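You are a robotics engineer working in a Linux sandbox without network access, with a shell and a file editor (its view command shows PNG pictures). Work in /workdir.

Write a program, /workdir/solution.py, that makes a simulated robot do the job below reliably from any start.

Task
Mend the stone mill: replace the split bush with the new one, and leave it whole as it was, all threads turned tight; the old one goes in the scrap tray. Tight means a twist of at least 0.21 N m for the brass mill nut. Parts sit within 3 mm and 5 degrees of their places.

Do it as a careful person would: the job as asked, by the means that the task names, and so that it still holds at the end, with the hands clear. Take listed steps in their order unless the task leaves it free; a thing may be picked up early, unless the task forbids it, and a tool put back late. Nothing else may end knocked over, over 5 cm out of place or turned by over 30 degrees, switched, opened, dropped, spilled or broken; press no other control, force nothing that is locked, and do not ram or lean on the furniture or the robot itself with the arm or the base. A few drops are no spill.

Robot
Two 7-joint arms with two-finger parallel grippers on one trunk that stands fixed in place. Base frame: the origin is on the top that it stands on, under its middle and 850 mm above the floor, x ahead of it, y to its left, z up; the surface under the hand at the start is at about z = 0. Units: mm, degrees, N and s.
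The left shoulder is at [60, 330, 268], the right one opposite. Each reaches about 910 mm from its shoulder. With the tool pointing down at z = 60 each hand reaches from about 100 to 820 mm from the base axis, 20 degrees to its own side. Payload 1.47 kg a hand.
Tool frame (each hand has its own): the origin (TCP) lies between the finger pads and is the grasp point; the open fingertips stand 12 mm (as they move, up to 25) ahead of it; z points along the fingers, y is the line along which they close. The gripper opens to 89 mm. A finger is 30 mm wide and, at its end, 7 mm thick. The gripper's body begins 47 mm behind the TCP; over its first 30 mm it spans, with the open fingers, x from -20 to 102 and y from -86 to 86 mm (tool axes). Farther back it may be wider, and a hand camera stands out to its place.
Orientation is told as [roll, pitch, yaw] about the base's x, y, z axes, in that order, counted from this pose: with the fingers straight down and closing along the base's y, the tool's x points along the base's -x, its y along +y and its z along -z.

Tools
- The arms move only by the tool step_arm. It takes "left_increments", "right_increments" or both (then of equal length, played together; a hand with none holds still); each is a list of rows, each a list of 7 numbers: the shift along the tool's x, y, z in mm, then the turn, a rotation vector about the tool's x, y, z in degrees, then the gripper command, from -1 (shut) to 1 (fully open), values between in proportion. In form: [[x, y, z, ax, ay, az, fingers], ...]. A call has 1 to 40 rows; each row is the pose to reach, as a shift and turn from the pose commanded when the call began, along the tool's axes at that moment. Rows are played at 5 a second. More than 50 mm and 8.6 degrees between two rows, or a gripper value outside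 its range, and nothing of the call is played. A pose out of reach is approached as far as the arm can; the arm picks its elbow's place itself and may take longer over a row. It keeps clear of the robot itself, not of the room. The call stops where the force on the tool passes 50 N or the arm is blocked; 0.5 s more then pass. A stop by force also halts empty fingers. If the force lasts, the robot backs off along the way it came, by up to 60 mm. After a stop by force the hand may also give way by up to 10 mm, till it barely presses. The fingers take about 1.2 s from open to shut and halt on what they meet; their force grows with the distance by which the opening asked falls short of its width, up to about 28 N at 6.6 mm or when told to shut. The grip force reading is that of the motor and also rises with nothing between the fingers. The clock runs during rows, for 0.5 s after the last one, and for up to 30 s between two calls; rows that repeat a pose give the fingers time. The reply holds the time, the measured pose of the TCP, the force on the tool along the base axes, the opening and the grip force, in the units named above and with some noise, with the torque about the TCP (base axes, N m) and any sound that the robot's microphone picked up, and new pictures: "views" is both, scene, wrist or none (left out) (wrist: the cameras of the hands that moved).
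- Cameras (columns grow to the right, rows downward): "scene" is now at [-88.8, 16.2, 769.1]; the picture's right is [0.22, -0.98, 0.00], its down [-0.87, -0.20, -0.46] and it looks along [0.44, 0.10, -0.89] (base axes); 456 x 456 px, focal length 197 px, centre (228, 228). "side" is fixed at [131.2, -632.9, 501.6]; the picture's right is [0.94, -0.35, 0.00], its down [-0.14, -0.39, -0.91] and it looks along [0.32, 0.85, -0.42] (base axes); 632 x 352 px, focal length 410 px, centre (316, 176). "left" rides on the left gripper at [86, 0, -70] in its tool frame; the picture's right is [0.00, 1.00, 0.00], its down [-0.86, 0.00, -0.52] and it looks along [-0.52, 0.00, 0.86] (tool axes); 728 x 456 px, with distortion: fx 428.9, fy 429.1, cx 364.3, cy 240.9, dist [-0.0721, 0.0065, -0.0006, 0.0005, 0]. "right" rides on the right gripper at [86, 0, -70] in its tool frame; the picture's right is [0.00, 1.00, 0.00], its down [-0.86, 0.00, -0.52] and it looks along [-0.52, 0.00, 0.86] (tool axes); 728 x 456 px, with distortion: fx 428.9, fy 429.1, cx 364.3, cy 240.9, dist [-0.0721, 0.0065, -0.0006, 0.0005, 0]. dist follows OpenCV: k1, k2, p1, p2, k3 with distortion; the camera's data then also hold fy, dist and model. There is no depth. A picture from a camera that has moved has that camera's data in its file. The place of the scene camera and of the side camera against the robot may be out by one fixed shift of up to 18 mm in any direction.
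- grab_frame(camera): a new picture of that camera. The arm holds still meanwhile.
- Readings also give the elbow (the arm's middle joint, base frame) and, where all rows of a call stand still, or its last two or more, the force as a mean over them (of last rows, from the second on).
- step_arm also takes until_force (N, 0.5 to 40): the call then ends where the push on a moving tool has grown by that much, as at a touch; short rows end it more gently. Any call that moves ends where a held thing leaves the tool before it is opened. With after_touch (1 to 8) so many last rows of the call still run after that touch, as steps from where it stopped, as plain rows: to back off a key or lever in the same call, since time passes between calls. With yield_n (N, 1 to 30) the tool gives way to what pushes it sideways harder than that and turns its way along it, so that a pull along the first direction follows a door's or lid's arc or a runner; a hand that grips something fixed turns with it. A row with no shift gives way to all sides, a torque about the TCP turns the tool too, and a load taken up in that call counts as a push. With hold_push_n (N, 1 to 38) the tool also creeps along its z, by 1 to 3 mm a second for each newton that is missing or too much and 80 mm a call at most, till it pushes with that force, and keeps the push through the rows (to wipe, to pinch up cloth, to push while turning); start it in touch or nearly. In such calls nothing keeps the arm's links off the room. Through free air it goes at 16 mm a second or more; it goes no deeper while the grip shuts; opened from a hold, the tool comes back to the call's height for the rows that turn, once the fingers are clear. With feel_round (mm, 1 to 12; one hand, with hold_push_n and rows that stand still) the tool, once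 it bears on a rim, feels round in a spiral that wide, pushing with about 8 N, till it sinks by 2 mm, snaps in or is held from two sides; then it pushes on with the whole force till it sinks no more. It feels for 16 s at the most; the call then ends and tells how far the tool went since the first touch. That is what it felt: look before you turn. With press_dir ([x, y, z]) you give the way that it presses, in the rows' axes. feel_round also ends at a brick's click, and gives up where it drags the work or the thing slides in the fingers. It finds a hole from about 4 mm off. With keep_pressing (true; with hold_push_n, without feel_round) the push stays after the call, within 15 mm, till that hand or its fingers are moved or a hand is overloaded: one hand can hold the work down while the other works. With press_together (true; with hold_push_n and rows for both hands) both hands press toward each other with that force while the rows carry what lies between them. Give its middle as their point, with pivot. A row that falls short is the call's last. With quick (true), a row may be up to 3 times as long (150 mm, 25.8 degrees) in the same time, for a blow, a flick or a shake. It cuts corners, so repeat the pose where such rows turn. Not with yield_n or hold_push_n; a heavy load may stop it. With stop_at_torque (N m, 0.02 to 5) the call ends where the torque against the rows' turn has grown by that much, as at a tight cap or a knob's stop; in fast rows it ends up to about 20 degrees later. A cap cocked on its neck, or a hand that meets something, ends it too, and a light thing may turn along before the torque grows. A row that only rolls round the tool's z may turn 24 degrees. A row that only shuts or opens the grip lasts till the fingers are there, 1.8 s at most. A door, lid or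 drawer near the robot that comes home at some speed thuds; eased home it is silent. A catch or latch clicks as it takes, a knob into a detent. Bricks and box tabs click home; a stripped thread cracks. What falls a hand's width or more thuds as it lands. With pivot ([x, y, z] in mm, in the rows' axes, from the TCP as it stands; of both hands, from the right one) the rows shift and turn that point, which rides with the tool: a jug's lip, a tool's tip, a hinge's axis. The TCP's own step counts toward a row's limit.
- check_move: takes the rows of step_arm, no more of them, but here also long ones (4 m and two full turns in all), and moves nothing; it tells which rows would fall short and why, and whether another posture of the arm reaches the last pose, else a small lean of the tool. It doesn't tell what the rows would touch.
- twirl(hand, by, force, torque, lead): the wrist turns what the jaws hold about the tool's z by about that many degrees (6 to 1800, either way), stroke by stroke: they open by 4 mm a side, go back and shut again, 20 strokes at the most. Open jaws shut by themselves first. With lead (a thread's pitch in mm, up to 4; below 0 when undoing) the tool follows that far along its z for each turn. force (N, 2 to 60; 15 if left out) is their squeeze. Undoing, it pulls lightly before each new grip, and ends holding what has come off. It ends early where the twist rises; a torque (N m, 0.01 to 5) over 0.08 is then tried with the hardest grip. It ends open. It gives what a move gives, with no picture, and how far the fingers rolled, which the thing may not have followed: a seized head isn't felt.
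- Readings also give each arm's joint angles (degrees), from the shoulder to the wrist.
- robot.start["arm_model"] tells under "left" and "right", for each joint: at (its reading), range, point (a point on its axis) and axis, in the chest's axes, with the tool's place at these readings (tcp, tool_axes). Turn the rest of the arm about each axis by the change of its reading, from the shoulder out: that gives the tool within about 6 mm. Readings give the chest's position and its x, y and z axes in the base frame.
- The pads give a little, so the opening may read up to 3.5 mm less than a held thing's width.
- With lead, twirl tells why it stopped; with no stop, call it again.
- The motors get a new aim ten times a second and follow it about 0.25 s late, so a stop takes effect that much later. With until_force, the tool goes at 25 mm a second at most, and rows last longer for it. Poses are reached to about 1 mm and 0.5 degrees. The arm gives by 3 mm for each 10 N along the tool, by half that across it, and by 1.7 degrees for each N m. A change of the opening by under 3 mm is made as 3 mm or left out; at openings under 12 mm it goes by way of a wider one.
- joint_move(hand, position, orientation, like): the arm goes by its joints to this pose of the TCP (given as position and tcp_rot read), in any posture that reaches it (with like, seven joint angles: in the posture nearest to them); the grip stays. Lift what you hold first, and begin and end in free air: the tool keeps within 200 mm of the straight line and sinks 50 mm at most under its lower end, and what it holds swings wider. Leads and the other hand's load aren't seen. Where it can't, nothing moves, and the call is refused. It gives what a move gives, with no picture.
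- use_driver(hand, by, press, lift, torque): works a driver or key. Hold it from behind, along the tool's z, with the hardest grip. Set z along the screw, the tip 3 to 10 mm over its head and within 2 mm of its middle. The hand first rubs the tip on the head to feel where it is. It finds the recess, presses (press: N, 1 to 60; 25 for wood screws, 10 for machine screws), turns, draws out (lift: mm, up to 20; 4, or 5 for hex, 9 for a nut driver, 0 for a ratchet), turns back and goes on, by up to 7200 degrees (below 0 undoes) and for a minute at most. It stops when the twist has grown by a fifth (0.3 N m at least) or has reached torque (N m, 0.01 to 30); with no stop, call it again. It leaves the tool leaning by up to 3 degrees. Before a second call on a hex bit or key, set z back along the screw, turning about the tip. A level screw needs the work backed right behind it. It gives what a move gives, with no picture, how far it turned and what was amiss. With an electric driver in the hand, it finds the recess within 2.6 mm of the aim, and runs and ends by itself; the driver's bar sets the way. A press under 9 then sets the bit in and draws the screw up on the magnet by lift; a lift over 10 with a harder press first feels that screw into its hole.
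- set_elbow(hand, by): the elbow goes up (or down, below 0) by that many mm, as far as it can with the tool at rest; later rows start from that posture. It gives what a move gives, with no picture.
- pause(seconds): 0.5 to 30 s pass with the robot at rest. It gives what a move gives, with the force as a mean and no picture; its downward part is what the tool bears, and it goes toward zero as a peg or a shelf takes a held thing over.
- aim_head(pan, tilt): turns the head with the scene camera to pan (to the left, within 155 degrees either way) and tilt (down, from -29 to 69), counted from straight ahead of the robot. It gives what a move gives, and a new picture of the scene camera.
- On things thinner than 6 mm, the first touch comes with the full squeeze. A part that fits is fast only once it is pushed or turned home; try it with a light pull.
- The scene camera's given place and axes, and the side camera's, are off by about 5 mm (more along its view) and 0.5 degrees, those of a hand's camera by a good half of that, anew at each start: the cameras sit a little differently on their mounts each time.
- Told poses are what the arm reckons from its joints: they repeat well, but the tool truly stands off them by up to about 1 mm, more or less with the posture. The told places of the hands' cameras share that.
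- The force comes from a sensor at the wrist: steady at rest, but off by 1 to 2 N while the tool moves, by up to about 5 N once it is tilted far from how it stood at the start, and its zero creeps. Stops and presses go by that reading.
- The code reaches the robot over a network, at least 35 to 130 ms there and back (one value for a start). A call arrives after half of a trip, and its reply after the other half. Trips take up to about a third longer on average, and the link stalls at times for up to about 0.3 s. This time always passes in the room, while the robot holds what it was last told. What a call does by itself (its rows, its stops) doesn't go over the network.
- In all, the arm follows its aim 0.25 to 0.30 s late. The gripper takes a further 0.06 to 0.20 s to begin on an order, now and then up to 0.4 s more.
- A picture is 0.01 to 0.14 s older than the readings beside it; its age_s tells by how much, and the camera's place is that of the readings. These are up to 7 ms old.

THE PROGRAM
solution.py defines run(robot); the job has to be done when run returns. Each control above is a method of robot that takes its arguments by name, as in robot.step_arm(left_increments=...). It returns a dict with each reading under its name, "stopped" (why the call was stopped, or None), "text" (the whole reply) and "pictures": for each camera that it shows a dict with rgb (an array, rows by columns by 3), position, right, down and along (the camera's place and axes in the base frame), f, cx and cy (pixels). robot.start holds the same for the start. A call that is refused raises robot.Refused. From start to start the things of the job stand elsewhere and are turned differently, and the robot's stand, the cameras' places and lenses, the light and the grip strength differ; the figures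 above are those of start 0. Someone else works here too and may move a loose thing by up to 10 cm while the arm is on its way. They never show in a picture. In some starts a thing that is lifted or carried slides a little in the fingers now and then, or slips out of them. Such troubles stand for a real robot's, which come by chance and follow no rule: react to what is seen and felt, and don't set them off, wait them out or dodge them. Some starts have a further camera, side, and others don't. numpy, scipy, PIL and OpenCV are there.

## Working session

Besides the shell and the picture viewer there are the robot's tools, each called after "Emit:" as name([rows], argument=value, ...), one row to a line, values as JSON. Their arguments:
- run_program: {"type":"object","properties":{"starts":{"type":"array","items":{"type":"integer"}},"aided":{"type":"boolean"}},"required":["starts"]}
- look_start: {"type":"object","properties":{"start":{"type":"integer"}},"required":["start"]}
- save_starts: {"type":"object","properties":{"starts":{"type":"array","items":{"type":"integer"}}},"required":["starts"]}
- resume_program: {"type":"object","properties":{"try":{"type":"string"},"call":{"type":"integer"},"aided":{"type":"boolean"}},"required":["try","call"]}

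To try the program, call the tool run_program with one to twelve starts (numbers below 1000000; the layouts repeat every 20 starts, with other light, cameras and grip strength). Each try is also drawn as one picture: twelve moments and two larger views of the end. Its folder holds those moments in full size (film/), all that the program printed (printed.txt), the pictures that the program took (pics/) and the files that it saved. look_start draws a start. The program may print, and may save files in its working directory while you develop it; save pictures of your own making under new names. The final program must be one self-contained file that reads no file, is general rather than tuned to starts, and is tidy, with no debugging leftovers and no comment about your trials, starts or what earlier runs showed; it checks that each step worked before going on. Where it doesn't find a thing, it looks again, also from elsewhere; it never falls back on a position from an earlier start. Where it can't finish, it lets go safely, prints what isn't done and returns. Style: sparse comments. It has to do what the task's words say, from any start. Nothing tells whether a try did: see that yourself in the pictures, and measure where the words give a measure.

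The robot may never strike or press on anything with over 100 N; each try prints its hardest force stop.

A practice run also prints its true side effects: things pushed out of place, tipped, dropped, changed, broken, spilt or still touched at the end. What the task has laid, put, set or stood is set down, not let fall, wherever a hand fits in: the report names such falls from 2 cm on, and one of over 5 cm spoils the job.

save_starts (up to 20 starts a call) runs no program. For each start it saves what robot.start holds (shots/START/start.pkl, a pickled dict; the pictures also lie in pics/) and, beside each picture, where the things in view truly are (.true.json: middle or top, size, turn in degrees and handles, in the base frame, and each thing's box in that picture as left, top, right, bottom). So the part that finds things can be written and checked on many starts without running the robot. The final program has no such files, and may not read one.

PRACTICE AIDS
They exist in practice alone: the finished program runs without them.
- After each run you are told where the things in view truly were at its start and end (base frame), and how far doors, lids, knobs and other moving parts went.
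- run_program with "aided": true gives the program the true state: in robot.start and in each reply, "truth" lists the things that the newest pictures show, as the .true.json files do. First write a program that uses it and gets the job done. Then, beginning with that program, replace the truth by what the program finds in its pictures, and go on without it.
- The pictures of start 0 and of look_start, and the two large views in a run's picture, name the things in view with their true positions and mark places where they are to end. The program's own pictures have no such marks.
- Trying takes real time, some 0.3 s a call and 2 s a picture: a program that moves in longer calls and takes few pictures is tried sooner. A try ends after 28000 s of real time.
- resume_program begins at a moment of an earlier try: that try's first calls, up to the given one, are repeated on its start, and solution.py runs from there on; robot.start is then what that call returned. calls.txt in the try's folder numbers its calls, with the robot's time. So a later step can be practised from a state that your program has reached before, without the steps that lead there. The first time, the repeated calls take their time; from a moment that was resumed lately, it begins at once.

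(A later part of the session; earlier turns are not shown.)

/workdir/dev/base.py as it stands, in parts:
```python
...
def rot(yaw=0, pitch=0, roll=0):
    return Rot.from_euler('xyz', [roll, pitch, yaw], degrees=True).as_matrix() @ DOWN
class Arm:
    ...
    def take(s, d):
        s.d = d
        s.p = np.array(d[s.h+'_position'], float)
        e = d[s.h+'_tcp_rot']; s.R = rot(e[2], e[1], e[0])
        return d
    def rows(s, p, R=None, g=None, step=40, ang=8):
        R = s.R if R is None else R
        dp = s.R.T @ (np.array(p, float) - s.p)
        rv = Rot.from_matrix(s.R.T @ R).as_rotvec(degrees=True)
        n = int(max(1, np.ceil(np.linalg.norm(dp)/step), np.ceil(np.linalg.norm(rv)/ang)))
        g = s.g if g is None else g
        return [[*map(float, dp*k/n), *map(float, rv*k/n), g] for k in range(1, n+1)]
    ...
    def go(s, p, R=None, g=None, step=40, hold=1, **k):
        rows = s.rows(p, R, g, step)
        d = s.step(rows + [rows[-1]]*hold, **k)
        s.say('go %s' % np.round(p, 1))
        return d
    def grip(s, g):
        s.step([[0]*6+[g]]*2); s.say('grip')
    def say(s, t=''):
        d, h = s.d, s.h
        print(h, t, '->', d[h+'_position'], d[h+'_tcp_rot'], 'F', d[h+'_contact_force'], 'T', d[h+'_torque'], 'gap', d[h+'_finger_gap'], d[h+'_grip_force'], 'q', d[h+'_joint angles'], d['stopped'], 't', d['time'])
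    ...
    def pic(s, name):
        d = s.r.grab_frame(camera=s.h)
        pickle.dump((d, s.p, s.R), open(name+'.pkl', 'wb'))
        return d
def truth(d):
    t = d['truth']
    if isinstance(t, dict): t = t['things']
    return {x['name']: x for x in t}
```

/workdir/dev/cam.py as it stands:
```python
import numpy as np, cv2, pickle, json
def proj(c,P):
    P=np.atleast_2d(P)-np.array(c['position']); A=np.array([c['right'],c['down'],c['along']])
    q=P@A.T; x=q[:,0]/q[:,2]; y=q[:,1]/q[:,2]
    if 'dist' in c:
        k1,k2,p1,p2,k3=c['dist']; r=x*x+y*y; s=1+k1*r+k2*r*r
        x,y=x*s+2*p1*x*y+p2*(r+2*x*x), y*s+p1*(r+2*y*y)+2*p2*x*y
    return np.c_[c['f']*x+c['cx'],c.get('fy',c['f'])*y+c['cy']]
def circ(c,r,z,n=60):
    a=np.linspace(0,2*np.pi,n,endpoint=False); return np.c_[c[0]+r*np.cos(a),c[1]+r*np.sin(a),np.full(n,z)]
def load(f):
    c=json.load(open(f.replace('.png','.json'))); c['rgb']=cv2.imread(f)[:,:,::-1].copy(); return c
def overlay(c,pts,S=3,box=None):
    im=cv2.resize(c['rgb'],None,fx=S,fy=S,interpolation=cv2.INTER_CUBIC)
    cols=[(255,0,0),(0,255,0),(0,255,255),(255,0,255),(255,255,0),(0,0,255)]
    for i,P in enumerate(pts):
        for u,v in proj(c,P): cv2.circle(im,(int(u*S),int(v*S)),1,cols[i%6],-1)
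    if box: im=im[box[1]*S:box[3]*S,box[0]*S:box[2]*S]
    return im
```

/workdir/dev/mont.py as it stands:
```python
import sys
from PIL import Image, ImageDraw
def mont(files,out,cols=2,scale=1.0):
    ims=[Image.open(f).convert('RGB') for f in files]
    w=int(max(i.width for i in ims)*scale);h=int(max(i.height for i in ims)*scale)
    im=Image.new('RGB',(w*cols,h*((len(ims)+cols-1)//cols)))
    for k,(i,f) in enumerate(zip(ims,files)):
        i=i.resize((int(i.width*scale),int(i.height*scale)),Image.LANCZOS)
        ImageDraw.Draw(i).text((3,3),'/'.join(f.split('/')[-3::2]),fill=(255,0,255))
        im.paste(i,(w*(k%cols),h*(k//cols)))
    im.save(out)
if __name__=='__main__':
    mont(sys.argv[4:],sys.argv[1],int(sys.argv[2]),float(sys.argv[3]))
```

```bash
cd /workdir; head -14 runs/003_start19/printed.txt | cut -c1-260; ls runs/003_start19/pics/*.png | tr '\n' ' '; cat runs/003_start19/calls.txt | tail -5; P=runs/003_start19/pics; python3 dev/mont.py v1.png 2 1 $(ls $P/*_right.png | sed -n '2p;3p;$p') $(ls $P/*_side.png | tail -1)
```

```text
left go [330 500 420] -> [329.6, 500.0, 419.5] [-0.2, 0.0, 29.9] F [-0.2, 0.1, 0.1] T [-0.02, -0.04, 0.0] gap 88.7 0.1 q [53.2, -53.5, -41.4, 107.8, -35.1, 113.0, -139.9] None t 2.2
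right go [241.  44. 200.] -> [240.5, 43.7, 200.2] [-0.2, 0.0, -120.0] F [0.0, 0.2, -0.1] T [-0.03, 0.0, 0.0] gap 0.0 22.6 q [36.4, -9.5, 26.7, 130.9, 5.3, 57.7, 0.0] None t 6.1
right go [241.  44. 175.] -> [241.1, 44.7, 175.0] [0.2, 0.0, -120.0] F [0.1, 0.2, 0.1] T [-0.03, 0.01, 0.0] gap 0.0 22.6 q [36.3, -7.2, 27.4, 133.2, 3.9, 53.3, 1.2] None t 7.1
right go [241.  44. 145.] -> [241.7, 44.0, 159.9] [0.2, 0.0, -120.0] F [-0.1, -0.1, 0.6] T [-0.01, -0.03, 0.0] gap 0.0 23.2 q [36.2, -5.8, 27.6, 134.5, 3.2, 50.7, 1.6] stopped in row 10 (right hand): the force on the tool changed by as much as was asked; the c
   TEXT: right joints allow a turn about the tool's z of: [170.0, -170.0] | stopped in row 10 (right hand): the force on the tool changed by as much as was asked; the commanded pose now lies on the row's line, as far along as the tool got
right go [241.  44. 175.] -> [240.9, 44.2, 174.9] [-0.2, 0.0, -120.0] F [0.2, 0.1, -0.3] T [-0.02, 0.03, 0.0] gap 0.0 22.5 q [36.2, -7.3, 27.3, 133.3, 4.4, 53.3, 0.7] None t 10.7
right grip -> [240.9, 44.2, 174.8] [-0.2, -0.1, -120.0] F [0.0, 0.2, 0.0] T [-0.03, 0.01, 0.0] gap 48.7 0.1 q [36.2, -7.2, 27.3, 133.3, 4.4, 53.3, 0.7] None t 12.5
right go [241.  44. 143.] -> [241.0, 43.7, 142.7] [0.2, 0.1, -120.0] F [0.0, -0.3, -0.1] T [0.04, 0.0, 0.0] gap 48.7 0.1 q [36.1, -4.0, 27.9, 136.0, 2.3, 47.5, 2.4] None t 14.2
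right grip -> [240.5, 44.1, 142.9] [0.2, 0.1, -119.9] F [-2.0, 0.9, 0.1] T [0.13, 0.08, 0.0] gap 29.6 27.7 q [36.2, -4.1, 28.0, 136.0, 2.4, 47.5, 2.4] None t 15.8
right twirl -> [240.4, 44.4, 144.5] [0.1, 0.2, -120.1] F [0.0, 0.4, 0.0] T [-0.06, 0.0, 0.0] gap 43.5 0.1 q [34.8, -4.4, 29.3, 136.0, 2.7, 47.7, 2.2] None t 52.6
   TEXT: fingers rolled: -360.0 | strokes: 4
{'name': 'brass mill nut', 'centre': [241.0, 44.0, 127.0], 'size': [30.0, 30.0, 20.0], 'yaw': -101.0, 'tilt': 0, 'foot_top_z': [117.0, 137.0]}
right twirl -> [240.9, 44.9, 146.5] [0.3, 0.4, -120.2] F [0.0, 0.4, -0.3] T [-0.06, 0.0, 0.0] gap 42.9 0.1 q [33.7, -4.6, 30.5, 135.9, 2.7, 47.8, 2.5] None t 91.6
   TEXT: fingers rolled: -360.0 | strokes: 4
runs/003_start19/pics/000_left.png runs/003_start19/pics/000_right.png runs/003_start19/pics/000_scene.png runs/003_start19/pics/000_side.png runs/003_start19/pics/010_right.png runs/003_start19/pics/012_right.png runs/003_start19/pics/015_right.png runs/003_start19/pics/018_right.png runs/003_start19/pics/021_right.png runs/003_start19/pics/024_right.png runs/003_start19/pics/027_right.png runs/003_start19/pics/030_right.png runs/003_start19/pics/032_right.png runs/003_start19/pics/034_right.png runs/003_start19/pics/035_side.png 23 256.6 s twirl
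24 256.7 s grab_frame
25 260.3 s step_arm
26 260.4 s grab_frame
27 260.4 s grab_frame
```

View /workdir/v1.png

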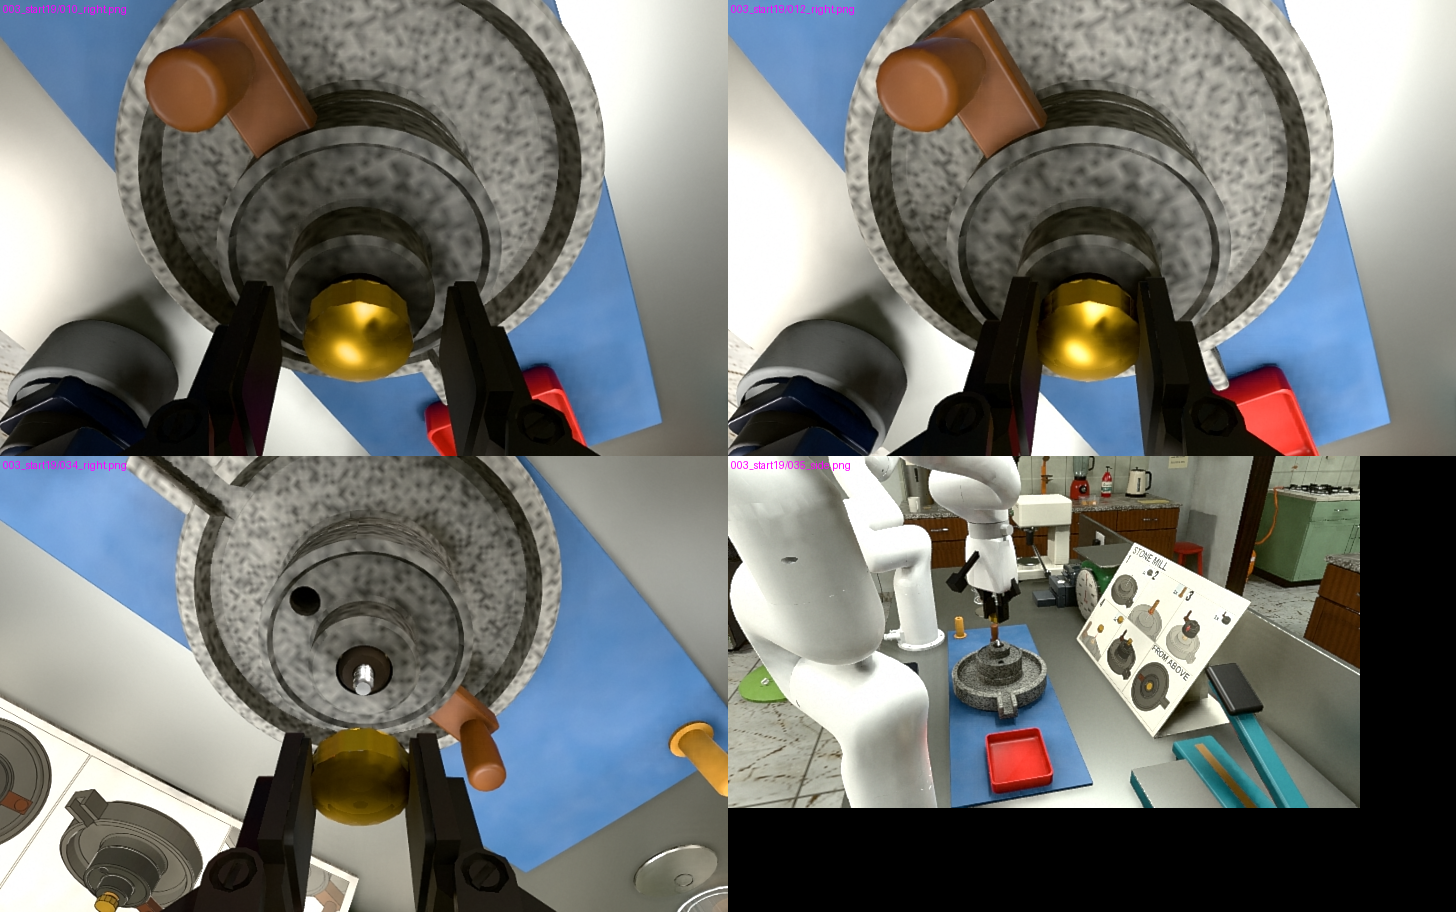

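```bash
cd /workdir && cat > dev/kin.py <<'E'
import pickle, numpy as np
from scipy.spatial.transform import Rotation as Rot
from scipy.optimize import least_squares
from base import rot
M=pickle.load(open('/workdir/shots/0/start.pkl','rb'))['arm_model']
def fk(h,q):
    m=M[h]; R=np.eye(3); t=np.zeros(3); pts=[]
    for a,p,ax,qq in zip(m['at'],m['point'],m['axis'],q):
        p=np.array(p); r=Rot.from_rotvec(np.array(ax)*np.radians(qq-a)).as_matrix()
        pts.append(R@p+t+[0,0,268])
        t=R@(p-r@p)+t; R=R@r
    return R@np.array(m['tcp'])+t+[0,0,268], R@np.array(m['tool_axes']).T, pts
def ik(h,p,R,q0,q3=0):
    def f(q):
        a,b,_=fk(h,q); return np.r_[a-p,Rot.from_matrix(b.T@R).as_rotvec(degrees=True)*3,(q[2]-q3)*.1]
    r=least_squares(f,q0); return np.round(r.x),round(r.cost,2)
if __name__=='__main__':
    for h,p,y in [('left',[200,700,430],70),('left',[60,730,430],90),('left',[340,610,430],45),('left',[200,700,430],120),('right',[330,0,330],-120),('right',[330,0,380],-90),('right',[253,-394,100],-120),('right',[242,-308,70],-120),('right',[255,383,70],-180)]:
        print(h,p,y,ik(h,np.array(p),rot(y),[0,0,0,100,0,70,0]))
E
cd dev && python3 kin.py; cd ..; cat dev/base.py > solution.py; cat >> solution.py <<'E'
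import time
def extra(d):
    print('   TEXT:', ' | '.join(l for l in d['text'].split('\n') if not l.startswith(('left_','right_','chest','head','time','right joints'))))
def tr(d,*names):
    T=truth(d)
    for n in names:
        if n in T: print('   TRUE',n,T[n]['centre'],T[n]['yaw'],T[n]['tilt'],T[n]['foot_top_z'])
def run(robot):
    t0=time.time()
    m = np.array([241,44,0.])
    L, R = Arm(robot, 'left'), Arm(robot, 'right')
    R.g=-1
    L.take(robot.joint_move(hand='left',position=[200,700,430],orientation=[0,0,120],like=[-70,-10,0,100,0,90,-10])); L.say()
    n=m+[-70,140,0]
    R.go(n+[0,0,200],rot(-120))
    R.go(n+[0,0,55],rot(-120))
    extra(R.go(n+[0,0,30],rot(-120),step=2,until_force=3))
    R.grip(0.1); tr(R.pic('n0'),'brass mill nut')
    R.go(n+[0,0,90],rot(-120)); R.pic('n1')
    R.go(n+[0,0,180],rot(-120))
    R.go(m+[0,0,180],rot(-91),g=0.6); R.pic('s0')
    extra(R.go(m+[0,0,100],rot(-91),step=4,until_force=3))
    R.go(m+[0,0,120],rot(-91))
    R.grip(-1); tr(R.pic('s1'),'top millstone')
    R.go(m+[0,0,135],rot(-91),step=3,hold=3)
    R.go(m+[0,0,200],rot(-91),step=8,hold=3); tr(R.pic('s2'),'top millstone','split bush')
    s=m+[50,175,0]
    R.go(s+[0,0,200],rot(-91),step=20)
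    R.go(s+[0,0,80],rot(-91),step=20)
    extra(R.go(s+[0,0,60],rot(-91),step=2,until_force=8))
    R.grip(0.6); tr(R.pic('s3'),'top millstone')
    R.go(s+[0,0,128],rot(-91)); R.pic('s4')
    R.go(s+[0,0,180],rot(-91))
    R.go(m+[0,0,180],rot(-120),g=0); R.pic('o0')
    R.go(m+[0,0,118],rot(-120),step=10)
    R.grip(-1); R.pic('o1')
    R.go(m+[0,0,130],rot(-120),step=3,hold=3)
    R.go(m+[0,0,200],rot(-120),step=8,hold=3); tr(R.pic('o2'),'split bush')
    t=np.array([235,-199,0])
    R.go(t+[0,0,200],rot(-120),step=25)
    R.go(t+[0,0,85],rot(-120),step=25)
    extra(R.go(t+[0,0,60],rot(-120),step=2,until_force=3))
    R.grip(0.1); tr(R.pic('o3'),'split bush')
    R.go(t+[0,0,200],rot(-120))
    R.go(m+[0,0,200],rot(-180)); R.pic('sp')
    b=np.array([167,316,0])
    R.go(b+[120,-60,200],rot(-180),g=0)
    for lp,ly,like in [([200,700,430],120,[-70,-10,0,100,0,90,-10]),([0,720,430],140,[-100,-10,0,100,0,90,-10]),([380,600,450],90,[-40,-10,0,100,0,90,-10])]:
        L.take(robot.joint_move(hand='left',position=lp,orientation=[0,0,ly],like=like)); L.say()
        for yaw in (-120,-150,-180,-210,-240,-270):
            out=[]
            for lean in (0,5,10,15,20,30):
                d=robot.check_move(right_increments=R.rows(b+[0,0,64],rot(yaw,-lean)))
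                out.append('ok' if 'every row' in d['text'] else 'other' if 'another' in d['text'] else '--')
            print(yaw,out)
    print(rot(-180,-20)[:,2], time.time()-t0)
E
```

```text
left [200, 700, 430] 70 (array([ -69.,  -13.,   -0.,   97.,   -0.,   96., -179.]), np.float64(0.0))
left [60, 730, 430] 90 (array([ -90.,  -12.,   -0.,   96.,   -0.,   96., -180.]), np.float64(0.0))
left [340, 610, 430] 45 (array([ -45.,  -13.,    0.,   97.,   -0.,   96., -180.]), np.float64(0.0))
left [200, 700, 430] 120 (array([ -69.,  -13.,    0.,   97.,   -0.,   96., -129.]), np.float64(0.0))
right [330, 0, 330] -120 (array([ 51., -10.,  -0., 111.,   0.,  79.,  -9.]), np.float64(0.0))
right [330, 0, 380] -90 (array([ 51.,  -9.,  -0., 102.,   0.,  87., -39.]), np.float64(0.0))
right [253, -394, 100] -120 (array([-18., -50.,   0., 178.,   0.,  52., -78.]), np.float64(0.0))
right [242, -308, 70] -120 (array([  7., -52.,   0., 184.,   0.,  48., -53.]), np.float64(0.0))
right [255, 383, 70] -180 (array([75., 76., -0., 23.,  0., 79., 75.]), np.float64(41.38))
```

Emit:
resume_program(try="003_start19", call=25, aided=true)

```text
start 19: the program ran to its end; ended at 339 s after 154 calls; force stops 0; side effects: none; picture: runs/004_start19/film.png
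truly, at the start (base frame, mm): stone mill bed middle [240.0, 27.0, 68.0], turned -91.0 degrees; new bush middle [167.0, 316.0, 36.0], turned -91.0 degrees; top millstone middle [241.0, 63.0, 93.0], turned -91.0 degrees; brass mill nut middle [241.0, 44.0, 126.0], turned -91.0 degrees; mill scrap top [235.0, -199.0, 12.0], turned -91.0 degrees; market dial scale pan middle [631.0, 351.0, 203.0], slid to 0.0 (shut 0.0, open 16.0); stone mill leaflet middle [585.0, 25.0, 133.0], turned -88.0 degrees; market dial scale middle [628.0, 351.0, 85.0], turned -85.0 degrees; label printer print button middle [510.0, 495.0, 78.0], slid to -0.0 (shut 0.0, open 2.0); scrap tray middle [235.0, -199.0, 21.0], turned -91.0 degrees; mill board middle [241.0, 44.0, 4.0], turned -91.0 degrees; label printer roll cover middle [583.0, 520.0, 104.0], turned to -0.0 degrees (shut 0.0, open 100.0); impulse bag sealer press arm middle [550.0, -364.0, 132.0], turned to -24.0 degrees (shut -24.0, open 0.0); cookie can lid middle [265.0, 485.0, 2.0], turned 90.0 degrees; label printer middle [533.0, 520.0, 51.0], turned -90.0 degrees
truly, at the end (base frame, mm): stone mill bed middle [240.0, 27.0, 68.0], turned -91.0 degrees; new bush middle [167.0, 316.0, 36.0], turned -91.0 degrees; top millstone middle [292.0, 238.0, 41.0], turned -91.0 degrees; brass mill nut middle [172.0, 184.0, 18.0], turned -100.0 degrees; split bush middle [236.0, -199.0, 40.0], turned -98.0 degrees; mill scrap top [235.0, -199.0, 12.0], turned -91.0 degrees; mill board middle [241.0, 44.0, 4.0], turned -91.0 degrees; cookie can lid middle [265.0, 485.0, 2.0], turned 90.0 degrees; label printer print button middle [510.0, 495.0, 78.0], slid to -0.0 (shut 0.0, open 2.0); can seamer chuck middle [470.0, 820.0,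 190.0], turned to -0.0 degrees (shut 0.0, open 360.0); market dial scale pan middle [631.0, 351.0, 203.0], slid to 0.0 (shut 0.0, open 16.0); can seamer lifting lever middle [478.0, 720.0, 124.0], turned to 0.0 degrees (shut 0.0, open 50.0); empty cookie can middle [270.0, 590.0, 50.0], turned 90.0 degrees; market dial scale middle [628.0, 351.0, 85.0], turned -85.0 degrees; cookie can lid middle [270.0, 700.0, 102.0], turned 90.0 degrees; can seamer middle [505.0, 820.0, 150.0], turned -90.0 degrees
truly, parts that move: market dial scale pan slides from 0 (shut) to 16 (open) mm: 0 at the start, 0 to 0 on the way, 0 at the end; label printer print button slides from 0 (shut) to 2 (open) mm: -0 at the start, -0 to -0 on the way, -0 at the end; label printer roll cover turns from 0 (shut) to 100 (open) degrees: -0 at the start, -0 to -0 on the way, -0 at the end; impulse bag sealer press arm turns from -24 (shut) to 0 (open) degrees: -24 at the start, -24 to -24 on the way, -24 at the end; can seamer lifting lever turns from 0 (shut) to 50 (open) degrees: 0 at the start, 0 to 0 on the way, 0 at the end; can seamer chuck turns from 0 (shut) to 360 (open) degrees: -0 at the start, -0 to -0 on the way, -0 at the end
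.3 27.8 q [33.8, -36.6, 4.2, 177.7, 3.9, 38.8, -25.6] stopped in row 10 (right hand): the force on the tool changed by as much as was asked; the commanded pose now lies on the row's line, as far along as the tool got t 320.8
   TEXT: stopped in row 10 (right hand): the force on the tool changed by as much as was asked; the commanded pose now lies on the row's line, as far along as the tool got
right grip -> [236.1, -199.2, 70.0] [0.1, 0.1, -120.3] F [0.0, 0.1, 0.2] T [-0.02, -0.01, 0.0] gap 48.7 0.1 q [33.8, -36.6, 4.2, 177.7, 3.9, 38.8, -25.6] None t 322.2
   TRUE split bush [236.0, -199.0, 40.0] -98.0 0 [12.0, 68.0]
right go [ 235 -199  200] -> [234.8, -198.7, 199.3] [0.1, -0.2, -119.7] F [0.1, 0.4, 0.1] T [-0.06, 0.01, 0.0] gap 48.7 0.0 q [33.4, -54.0, 3.2, 162.7, 2.5, 71.5, -25.8] None t 324.0
right go [241.  44. 200.] -> [241.3, 44.2, 200.6] [-0.1, -0.3, 179.8] F [0.1, 0.1, -0.1] T [-0.01, 0.01, 0.0] gap 48.7 0.1 q [22.0, -11.1, 40.3, 130.6, 8.7, 58.3, 57.3] None t 326.4
right go [287 256 200] -> [286.1, 255.8, 199.6] [0.1, 0.1, -179.8] F [0.0, 0.3, 0.2] T [-0.06, -0.02, 0.0] gap 44.7 0.1 q [43.3, 38.3, 38.1, 75.5, -23.5, 74.1, 81.5] None t 328.5
left  -> [200.1, 700.1, 429.6] [0.0, -0.1, 120.1] F [-0.2, 0.2, 0.0] T [-0.03, -0.02, 0.01] gap 88.7 0.0 q [19.6, -37.9, -55.6, 94.8, -31.9, 106.2, -99.2] None t 329.3
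-120 ['--', '--', '--', '--', '--', '--']
-150 ['--', '--', '--', '--', '--', '--']
-180 ['--', '--', '--', 'ok', 'ok', '--']
-210 ['--', '--', '--', '--', '--', '--']
-240 ['--', '--', '--', '--', '--', '--']
-270 ['--', '--', '--', '--', '--', '--']
left  -> [-1.0, 719.4, 429.8] [-0.2, 0.0, 140.0] F [-0.5, 0.1, -0.1] T [-0.02, -0.06, 0.01] gap 88.7 0.0 q [-5.3, -42.7, -54.9, 94.5, -36.0, 109.2, -105.1] None t 332.8
-120 ['--', '--', '--', '--', '--', '--']
-150 ['--', '--', '--', '--', '--', '--']
-180 ['--', '--', '--', 'ok', 'ok', '--']
-210 ['--', '--', '--', '--', '--', '--']
-240 ['--', '--', '--', '--', '--', '--']
-270 ['--', '--', '--', '--', '--', '--']
left  -> [380.7, 600.0, 450.1] [0.2, 0.0, 90.2] F [-0.2, 0.2, -0.1] T [-0.04, -0.04, 0.01] gap 88.7 0.0 q [53.5, -30.5, -63.7, 85.6, -28.5, 107.1, -105.4] None t 337.1
-120 ['--', '--', '--', '--', '--', '--']
-150 ['--', '--', '--', '--', '--', '--']
-180 ['--', '--', '--', 'ok', 'ok', '--']
-210 ['--', '--', '--', '--', '--', '--']
-240 ['--', '--', '--', '--', '--', '--']
-270 ['--', '--', '--', '--', '--', '--']
[-3.42020143e-01 -4.18853874e-17 -9.39692621e-01] 126.67531371116638
```

```bash
cd /workdir; D=$(ls -d runs/* | tail -1); sed -e 's/ q \[[^]]*\]//' $D/printed.txt | cut -c1-190 | head -62
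```

```text
left  -> [199.5, 700.1, 429.6] [0.0, -0.1, 120.4] F [-0.2, 0.0, -0.3] T [0.0, -0.02, 0.0] gap 88.7 0.1 None t 262.1
right go [171. 184. 200.] -> [170.3, 183.1, 199.5] [0.0, 0.1, -119.8] F [0.2, 0.1, -0.6] T [-0.02, 0.02, 0.0] gap 29.3 27.2 None t 266.9
right go [171. 184.  55.] -> [171.0, 183.6, 54.8] [0.0, -0.3, -120.2] F [0.1, 0.4, -0.7] T [-0.06, 0.01, 0.0] gap 29.3 27.6 None t 268.5
right go [171. 184.  30.] -> [171.7, 184.4, 39.9] [0.0, -0.2, -120.2] F [0.1, 0.7, 0.1] T [-0.08, 0.0, 0.01] gap 29.3 28.1 stopped in row 10 (right hand): the force on the tool changed by as
   TEXT: stopped in row 10 (right hand): the force on the tool changed by as much as was asked; the commanded pose now lies on the row's line, as far along as the tool got
right grip -> [171.7, 184.4, 39.8] [0.0, -0.2, -119.7] F [0.2, 0.0, -0.1] T [-0.01, 0.03, 0.0] gap 48.7 0.0 None t 272.5
   TRUE brass mill nut [172.0, 184.0, 18.0] -100.0 0 [8.0, 28.0]
right go [171. 184.  90.] -> [170.8, 183.4, 90.4] [-0.3, 0.1, -120.2] F [-0.1, 0.2, -0.3] T [-0.03, -0.01, 0.0] gap 48.7 0.1 None t 273.8
right go [171. 184. 180.] -> [170.1, 184.2, 180.2] [0.2, 0.4, -120.2] F [0.0, 0.5, 0.0] T [-0.08, 0.0, 0.0] gap 48.7 0.1 None t 275.3
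right go [241.  44. 180.] -> [241.1, 44.2, 179.5] [0.0, -0.4, -90.9] F [0.1, 0.4, 0.0] T [-0.07, 0.0, 0.0] gap 70.8 0.1 None t 276.9
right go [241.  44. 100.] -> [241.7, 44.3, 111.9] [0.0, 0.0, -90.9] F [-0.2, -0.1, 0.7] T [-0.03, -0.07, -0.01] gap 70.8 0.3 stopped in row 19 (right hand): the force on the tool changed by 
   TEXT: stopped in row 19 (right hand): the force on the tool changed by as much as was asked; the commanded pose now lies on the row's line, as far along as the tool got
right go [241.  44. 120.] -> [240.3, 44.0, 120.2] [0.0, 0.0, -90.9] F [-0.1, 0.5, 0.2] T [-0.09, -0.02, 0.0] gap 70.8 0.1 None t 282.4
right grip -> [240.6, 44.0, 120.0] [0.0, 0.1, -90.9] F [0.0, 0.3, 0.5] T [-0.07, 0.01, -0.04] gap 48.1 28.3 None t 285.0
   TRUE top millstone [241.0, 63.0, 93.0] -91.0 0 [60.0, 126.0]
right go [241.  44. 135.] -> [240.7, 43.8, 135.4] [0.0, 0.0, -90.9] F [0.0, 0.2, -6.9] T [-0.08, 0.0, -0.01] gap 48.1 28.0 None t 287.5
right go [241.  44. 200.] -> [241.1, 44.4, 199.7] [0.0, 0.0, -90.9] F [0.0, 0.3, -6.8] T [-0.09, 0.0, 0.0] gap 48.1 27.7 None t 290.5
   TRUE top millstone [241.0, 63.0, 173.0] -91.0 0 [140.0, 206.0]
right go [291. 219. 200.] -> [292.5, 218.4, 199.0] [-0.2, 0.1, -91.4] F [0.0, 0.2, -6.8] T [-0.08, 0.01, 0.0] gap 48.1 27.7 None t 293.4
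right go [291. 219.  80.] -> [291.0, 219.0, 80.4] [0.3, -0.2, -90.9] F [0.4, 0.3, -6.5] T [-0.09, 0.07, 0.0] gap 48.1 27.7 None t 295.6
right go [291. 219.  60.] -> [291.5, 219.5, 67.9] [0.0, -0.1, -90.9] F [0.0, 0.5, -5.2] T [-0.03, 0.01, -0.02] gap 48.1 27.6 stopped in row 11 (right hand): the force on the tool changed by 
   TEXT: stopped in row 11 (right hand): the force on the tool changed by as much as was asked; the commanded pose now lies on the row's line, as far along as the tool got
right grip -> [291.5, 219.5, 67.8] [0.0, -0.1, -90.9] F [0.5, 0.4, 0.0] T [-0.06, 0.07, 0.0] gap 70.8 0.0 None t 299.7
   TRUE top millstone [292.0, 238.0, 41.0] -91.0 0 [8.0, 74.0]
right go [291. 219. 128.] -> [290.3, 218.4, 128.6] [0.0, -0.1, -90.9] F [-0.1, 0.4, 0.2] T [-0.07, -0.02, 0.0] gap 70.8 0.0 None t 301.0
right go [291. 219. 180.] -> [291.1, 218.6, 179.7] [-0.1, 0.3, -91.4] F [-0.2, 0.4, -0.1] T [-0.06, -0.03, 0.0] gap 70.8 0.1 None t 302.3
right go [241.  44. 180.] -> [242.3, 43.1, 179.6] [-0.2, 0.0, -119.9] F [0.0, 0.5, -0.1] T [-0.09, 0.01, 0.0] gap 44.7 0.2 None t 304.3
right go [241.  44. 118.] -> [241.0, 44.3, 118.1] [0.2, 0.1, -119.8] F [0.3, 0.4, 0.4] T [-0.06, 0.05, 0.0] gap 44.7 0.1 None t 306.6
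right grip -> [240.9, 44.3, 118.0] [0.2, 0.1, -119.8] F [0.1, 0.3, 0.4] T [-0.04, 0.03, 0.0] gap 20.3 27.5 None t 308.2
right go [241.  44. 130.] -> [240.4, 44.7, 130.2] [0.2, 0.1, -119.8] F [0.0, 0.5, -0.1] T [-0.09, 0.0, 0.0] gap 20.3 27.9 None t 310.5
right go [241.  44. 200.] -> [241.6, 43.9, 199.8] [-0.2, -0.2, -120.3] F [0.2, 0.0, 0.0] T [0.0, 0.03, 0.0] gap 20.3 27.9 None t 313.5
   TRUE split bush [242.0, 44.0, 170.0] -98.0 1 [142.0, 198.0]
right go [ 235 -199  200] -> [235.1, -198.8, 200.2] [-0.2, 0.0, -119.8] F [0.1, 0.5, -0.3] T [-0.08, 0.01, 0.0] gap 20.3 27.9 None t 316.4
right go [ 235 -199   85] -> [234.7, -199.6, 85.3] [0.1, 0.1, -120.3] F [0.1, 0.3, -0.1] T [-0.05, 0.01, 0.0] gap 20.3 28.0 None t 318.2
right go [ 235 -199   60] -> [236.1, -199.2, 70.0] [0.1, 0.1, -120.3] F [-0.2, 0.5, 0.6] T [-0.08, -0.01, 0.0] gap 20.3 27.8 stopped in row 10 (right hand): the force on the tool changed by 
   TEXT: stopped in row 10 (right hand): the force on the tool changed by as much as was asked; the commanded pose now lies on the row's line, as far along as the tool got
right grip -> [236.1, -199.2, 70.0] [0.1, 0.1, -120.3] F [0.0, 0.1, 0.2] T [-0.02, -0.01, 0.0] gap 48.7 0.1 None t 322.2
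   TRUE split bush [236.0, -199.0, 40.0] -98.0 0 [12.0, 68.0]
right go [ 235 -199  200] -> [234.8, -198.7, 199.3] [0.1, -0.2, -119.7] F [0.1, 0.4, 0.1] T [-0.06, 0.01, 0.0] gap 48.7 0.0 None t 324.0
right go [241.  44. 200.] -> [241.3, 44.2, 200.6] [-0.1, -0.3, 179.8] F [0.1, 0.1, -0.1] T [-0.01, 0.01, 0.0] gap 48.7 0.1 None t 326.4
right go [287 256 200] -> [286.1, 255.8, 199.6] [0.1, 0.1, -179.8] F [0.0, 0.3, 0.2] T [-0.06, -0.02, 0.0] gap 44.7 0.1 None t 328.5
left  -> [200.1, 700.1, 429.6] [0.0, -0.1, 120.1] F [-0.2, 0.2, 0.0] T [-0.03, -0.02, 0.01] gap 88.7 0.0 None t 329.3
-120 ['--', '--', '--', '--', '--', '--']
-150 ['--', '--', '--', '--', '--', '--']
-180 ['--', '--', '--', 'ok', 'ok', '--']
-210 ['--', '--', '--', '--', '--', '--']
-240 ['--', '--', '--', '--', '--', '--']
-270 ['--', '--', '--', '--', '--', '--']
left  -> [-1.0, 719.4, 429.8] [-0.2, 0.0, 140.0] F [-0.5, 0.1, -0.1] T [-0.02, -0.06, 0.01] gap 88.7 0.0 None t 332.8
-120 ['--', '--', '--', '--', '--', '--']
-150 ['--', '--', '--', '--', '--', '--']
-180 ['--', '--', '--', 'ok', 'ok', '--']
-210 ['--', '--', '--', '--', '--', '--']
-240 ['--', '--', '--', '--', '--', '--']
-270 ['--', '--', '--', '--', '--', '--']
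left  -> [380.7, 600.0, 450.1] [0.2, 0.0, 90.2] F [-0.2, 0.2, -0.1] T [-0.04, -0.04, 0.01] gap 88.7 0.0 None t 337.1
-120 ['--', '--', '--', '--', '--', '--']
-150 ['--', '--', '--', '--', '--', '--']
-180 ['--', '--', '--', 'ok', 'ok', '--']
-210 ['--', '--', '--', '--', '--', '--']
-240 ['--', '--', '--', '--', '--', '--']
-270 ['--', '--', '--', '--', '--', '--']
```

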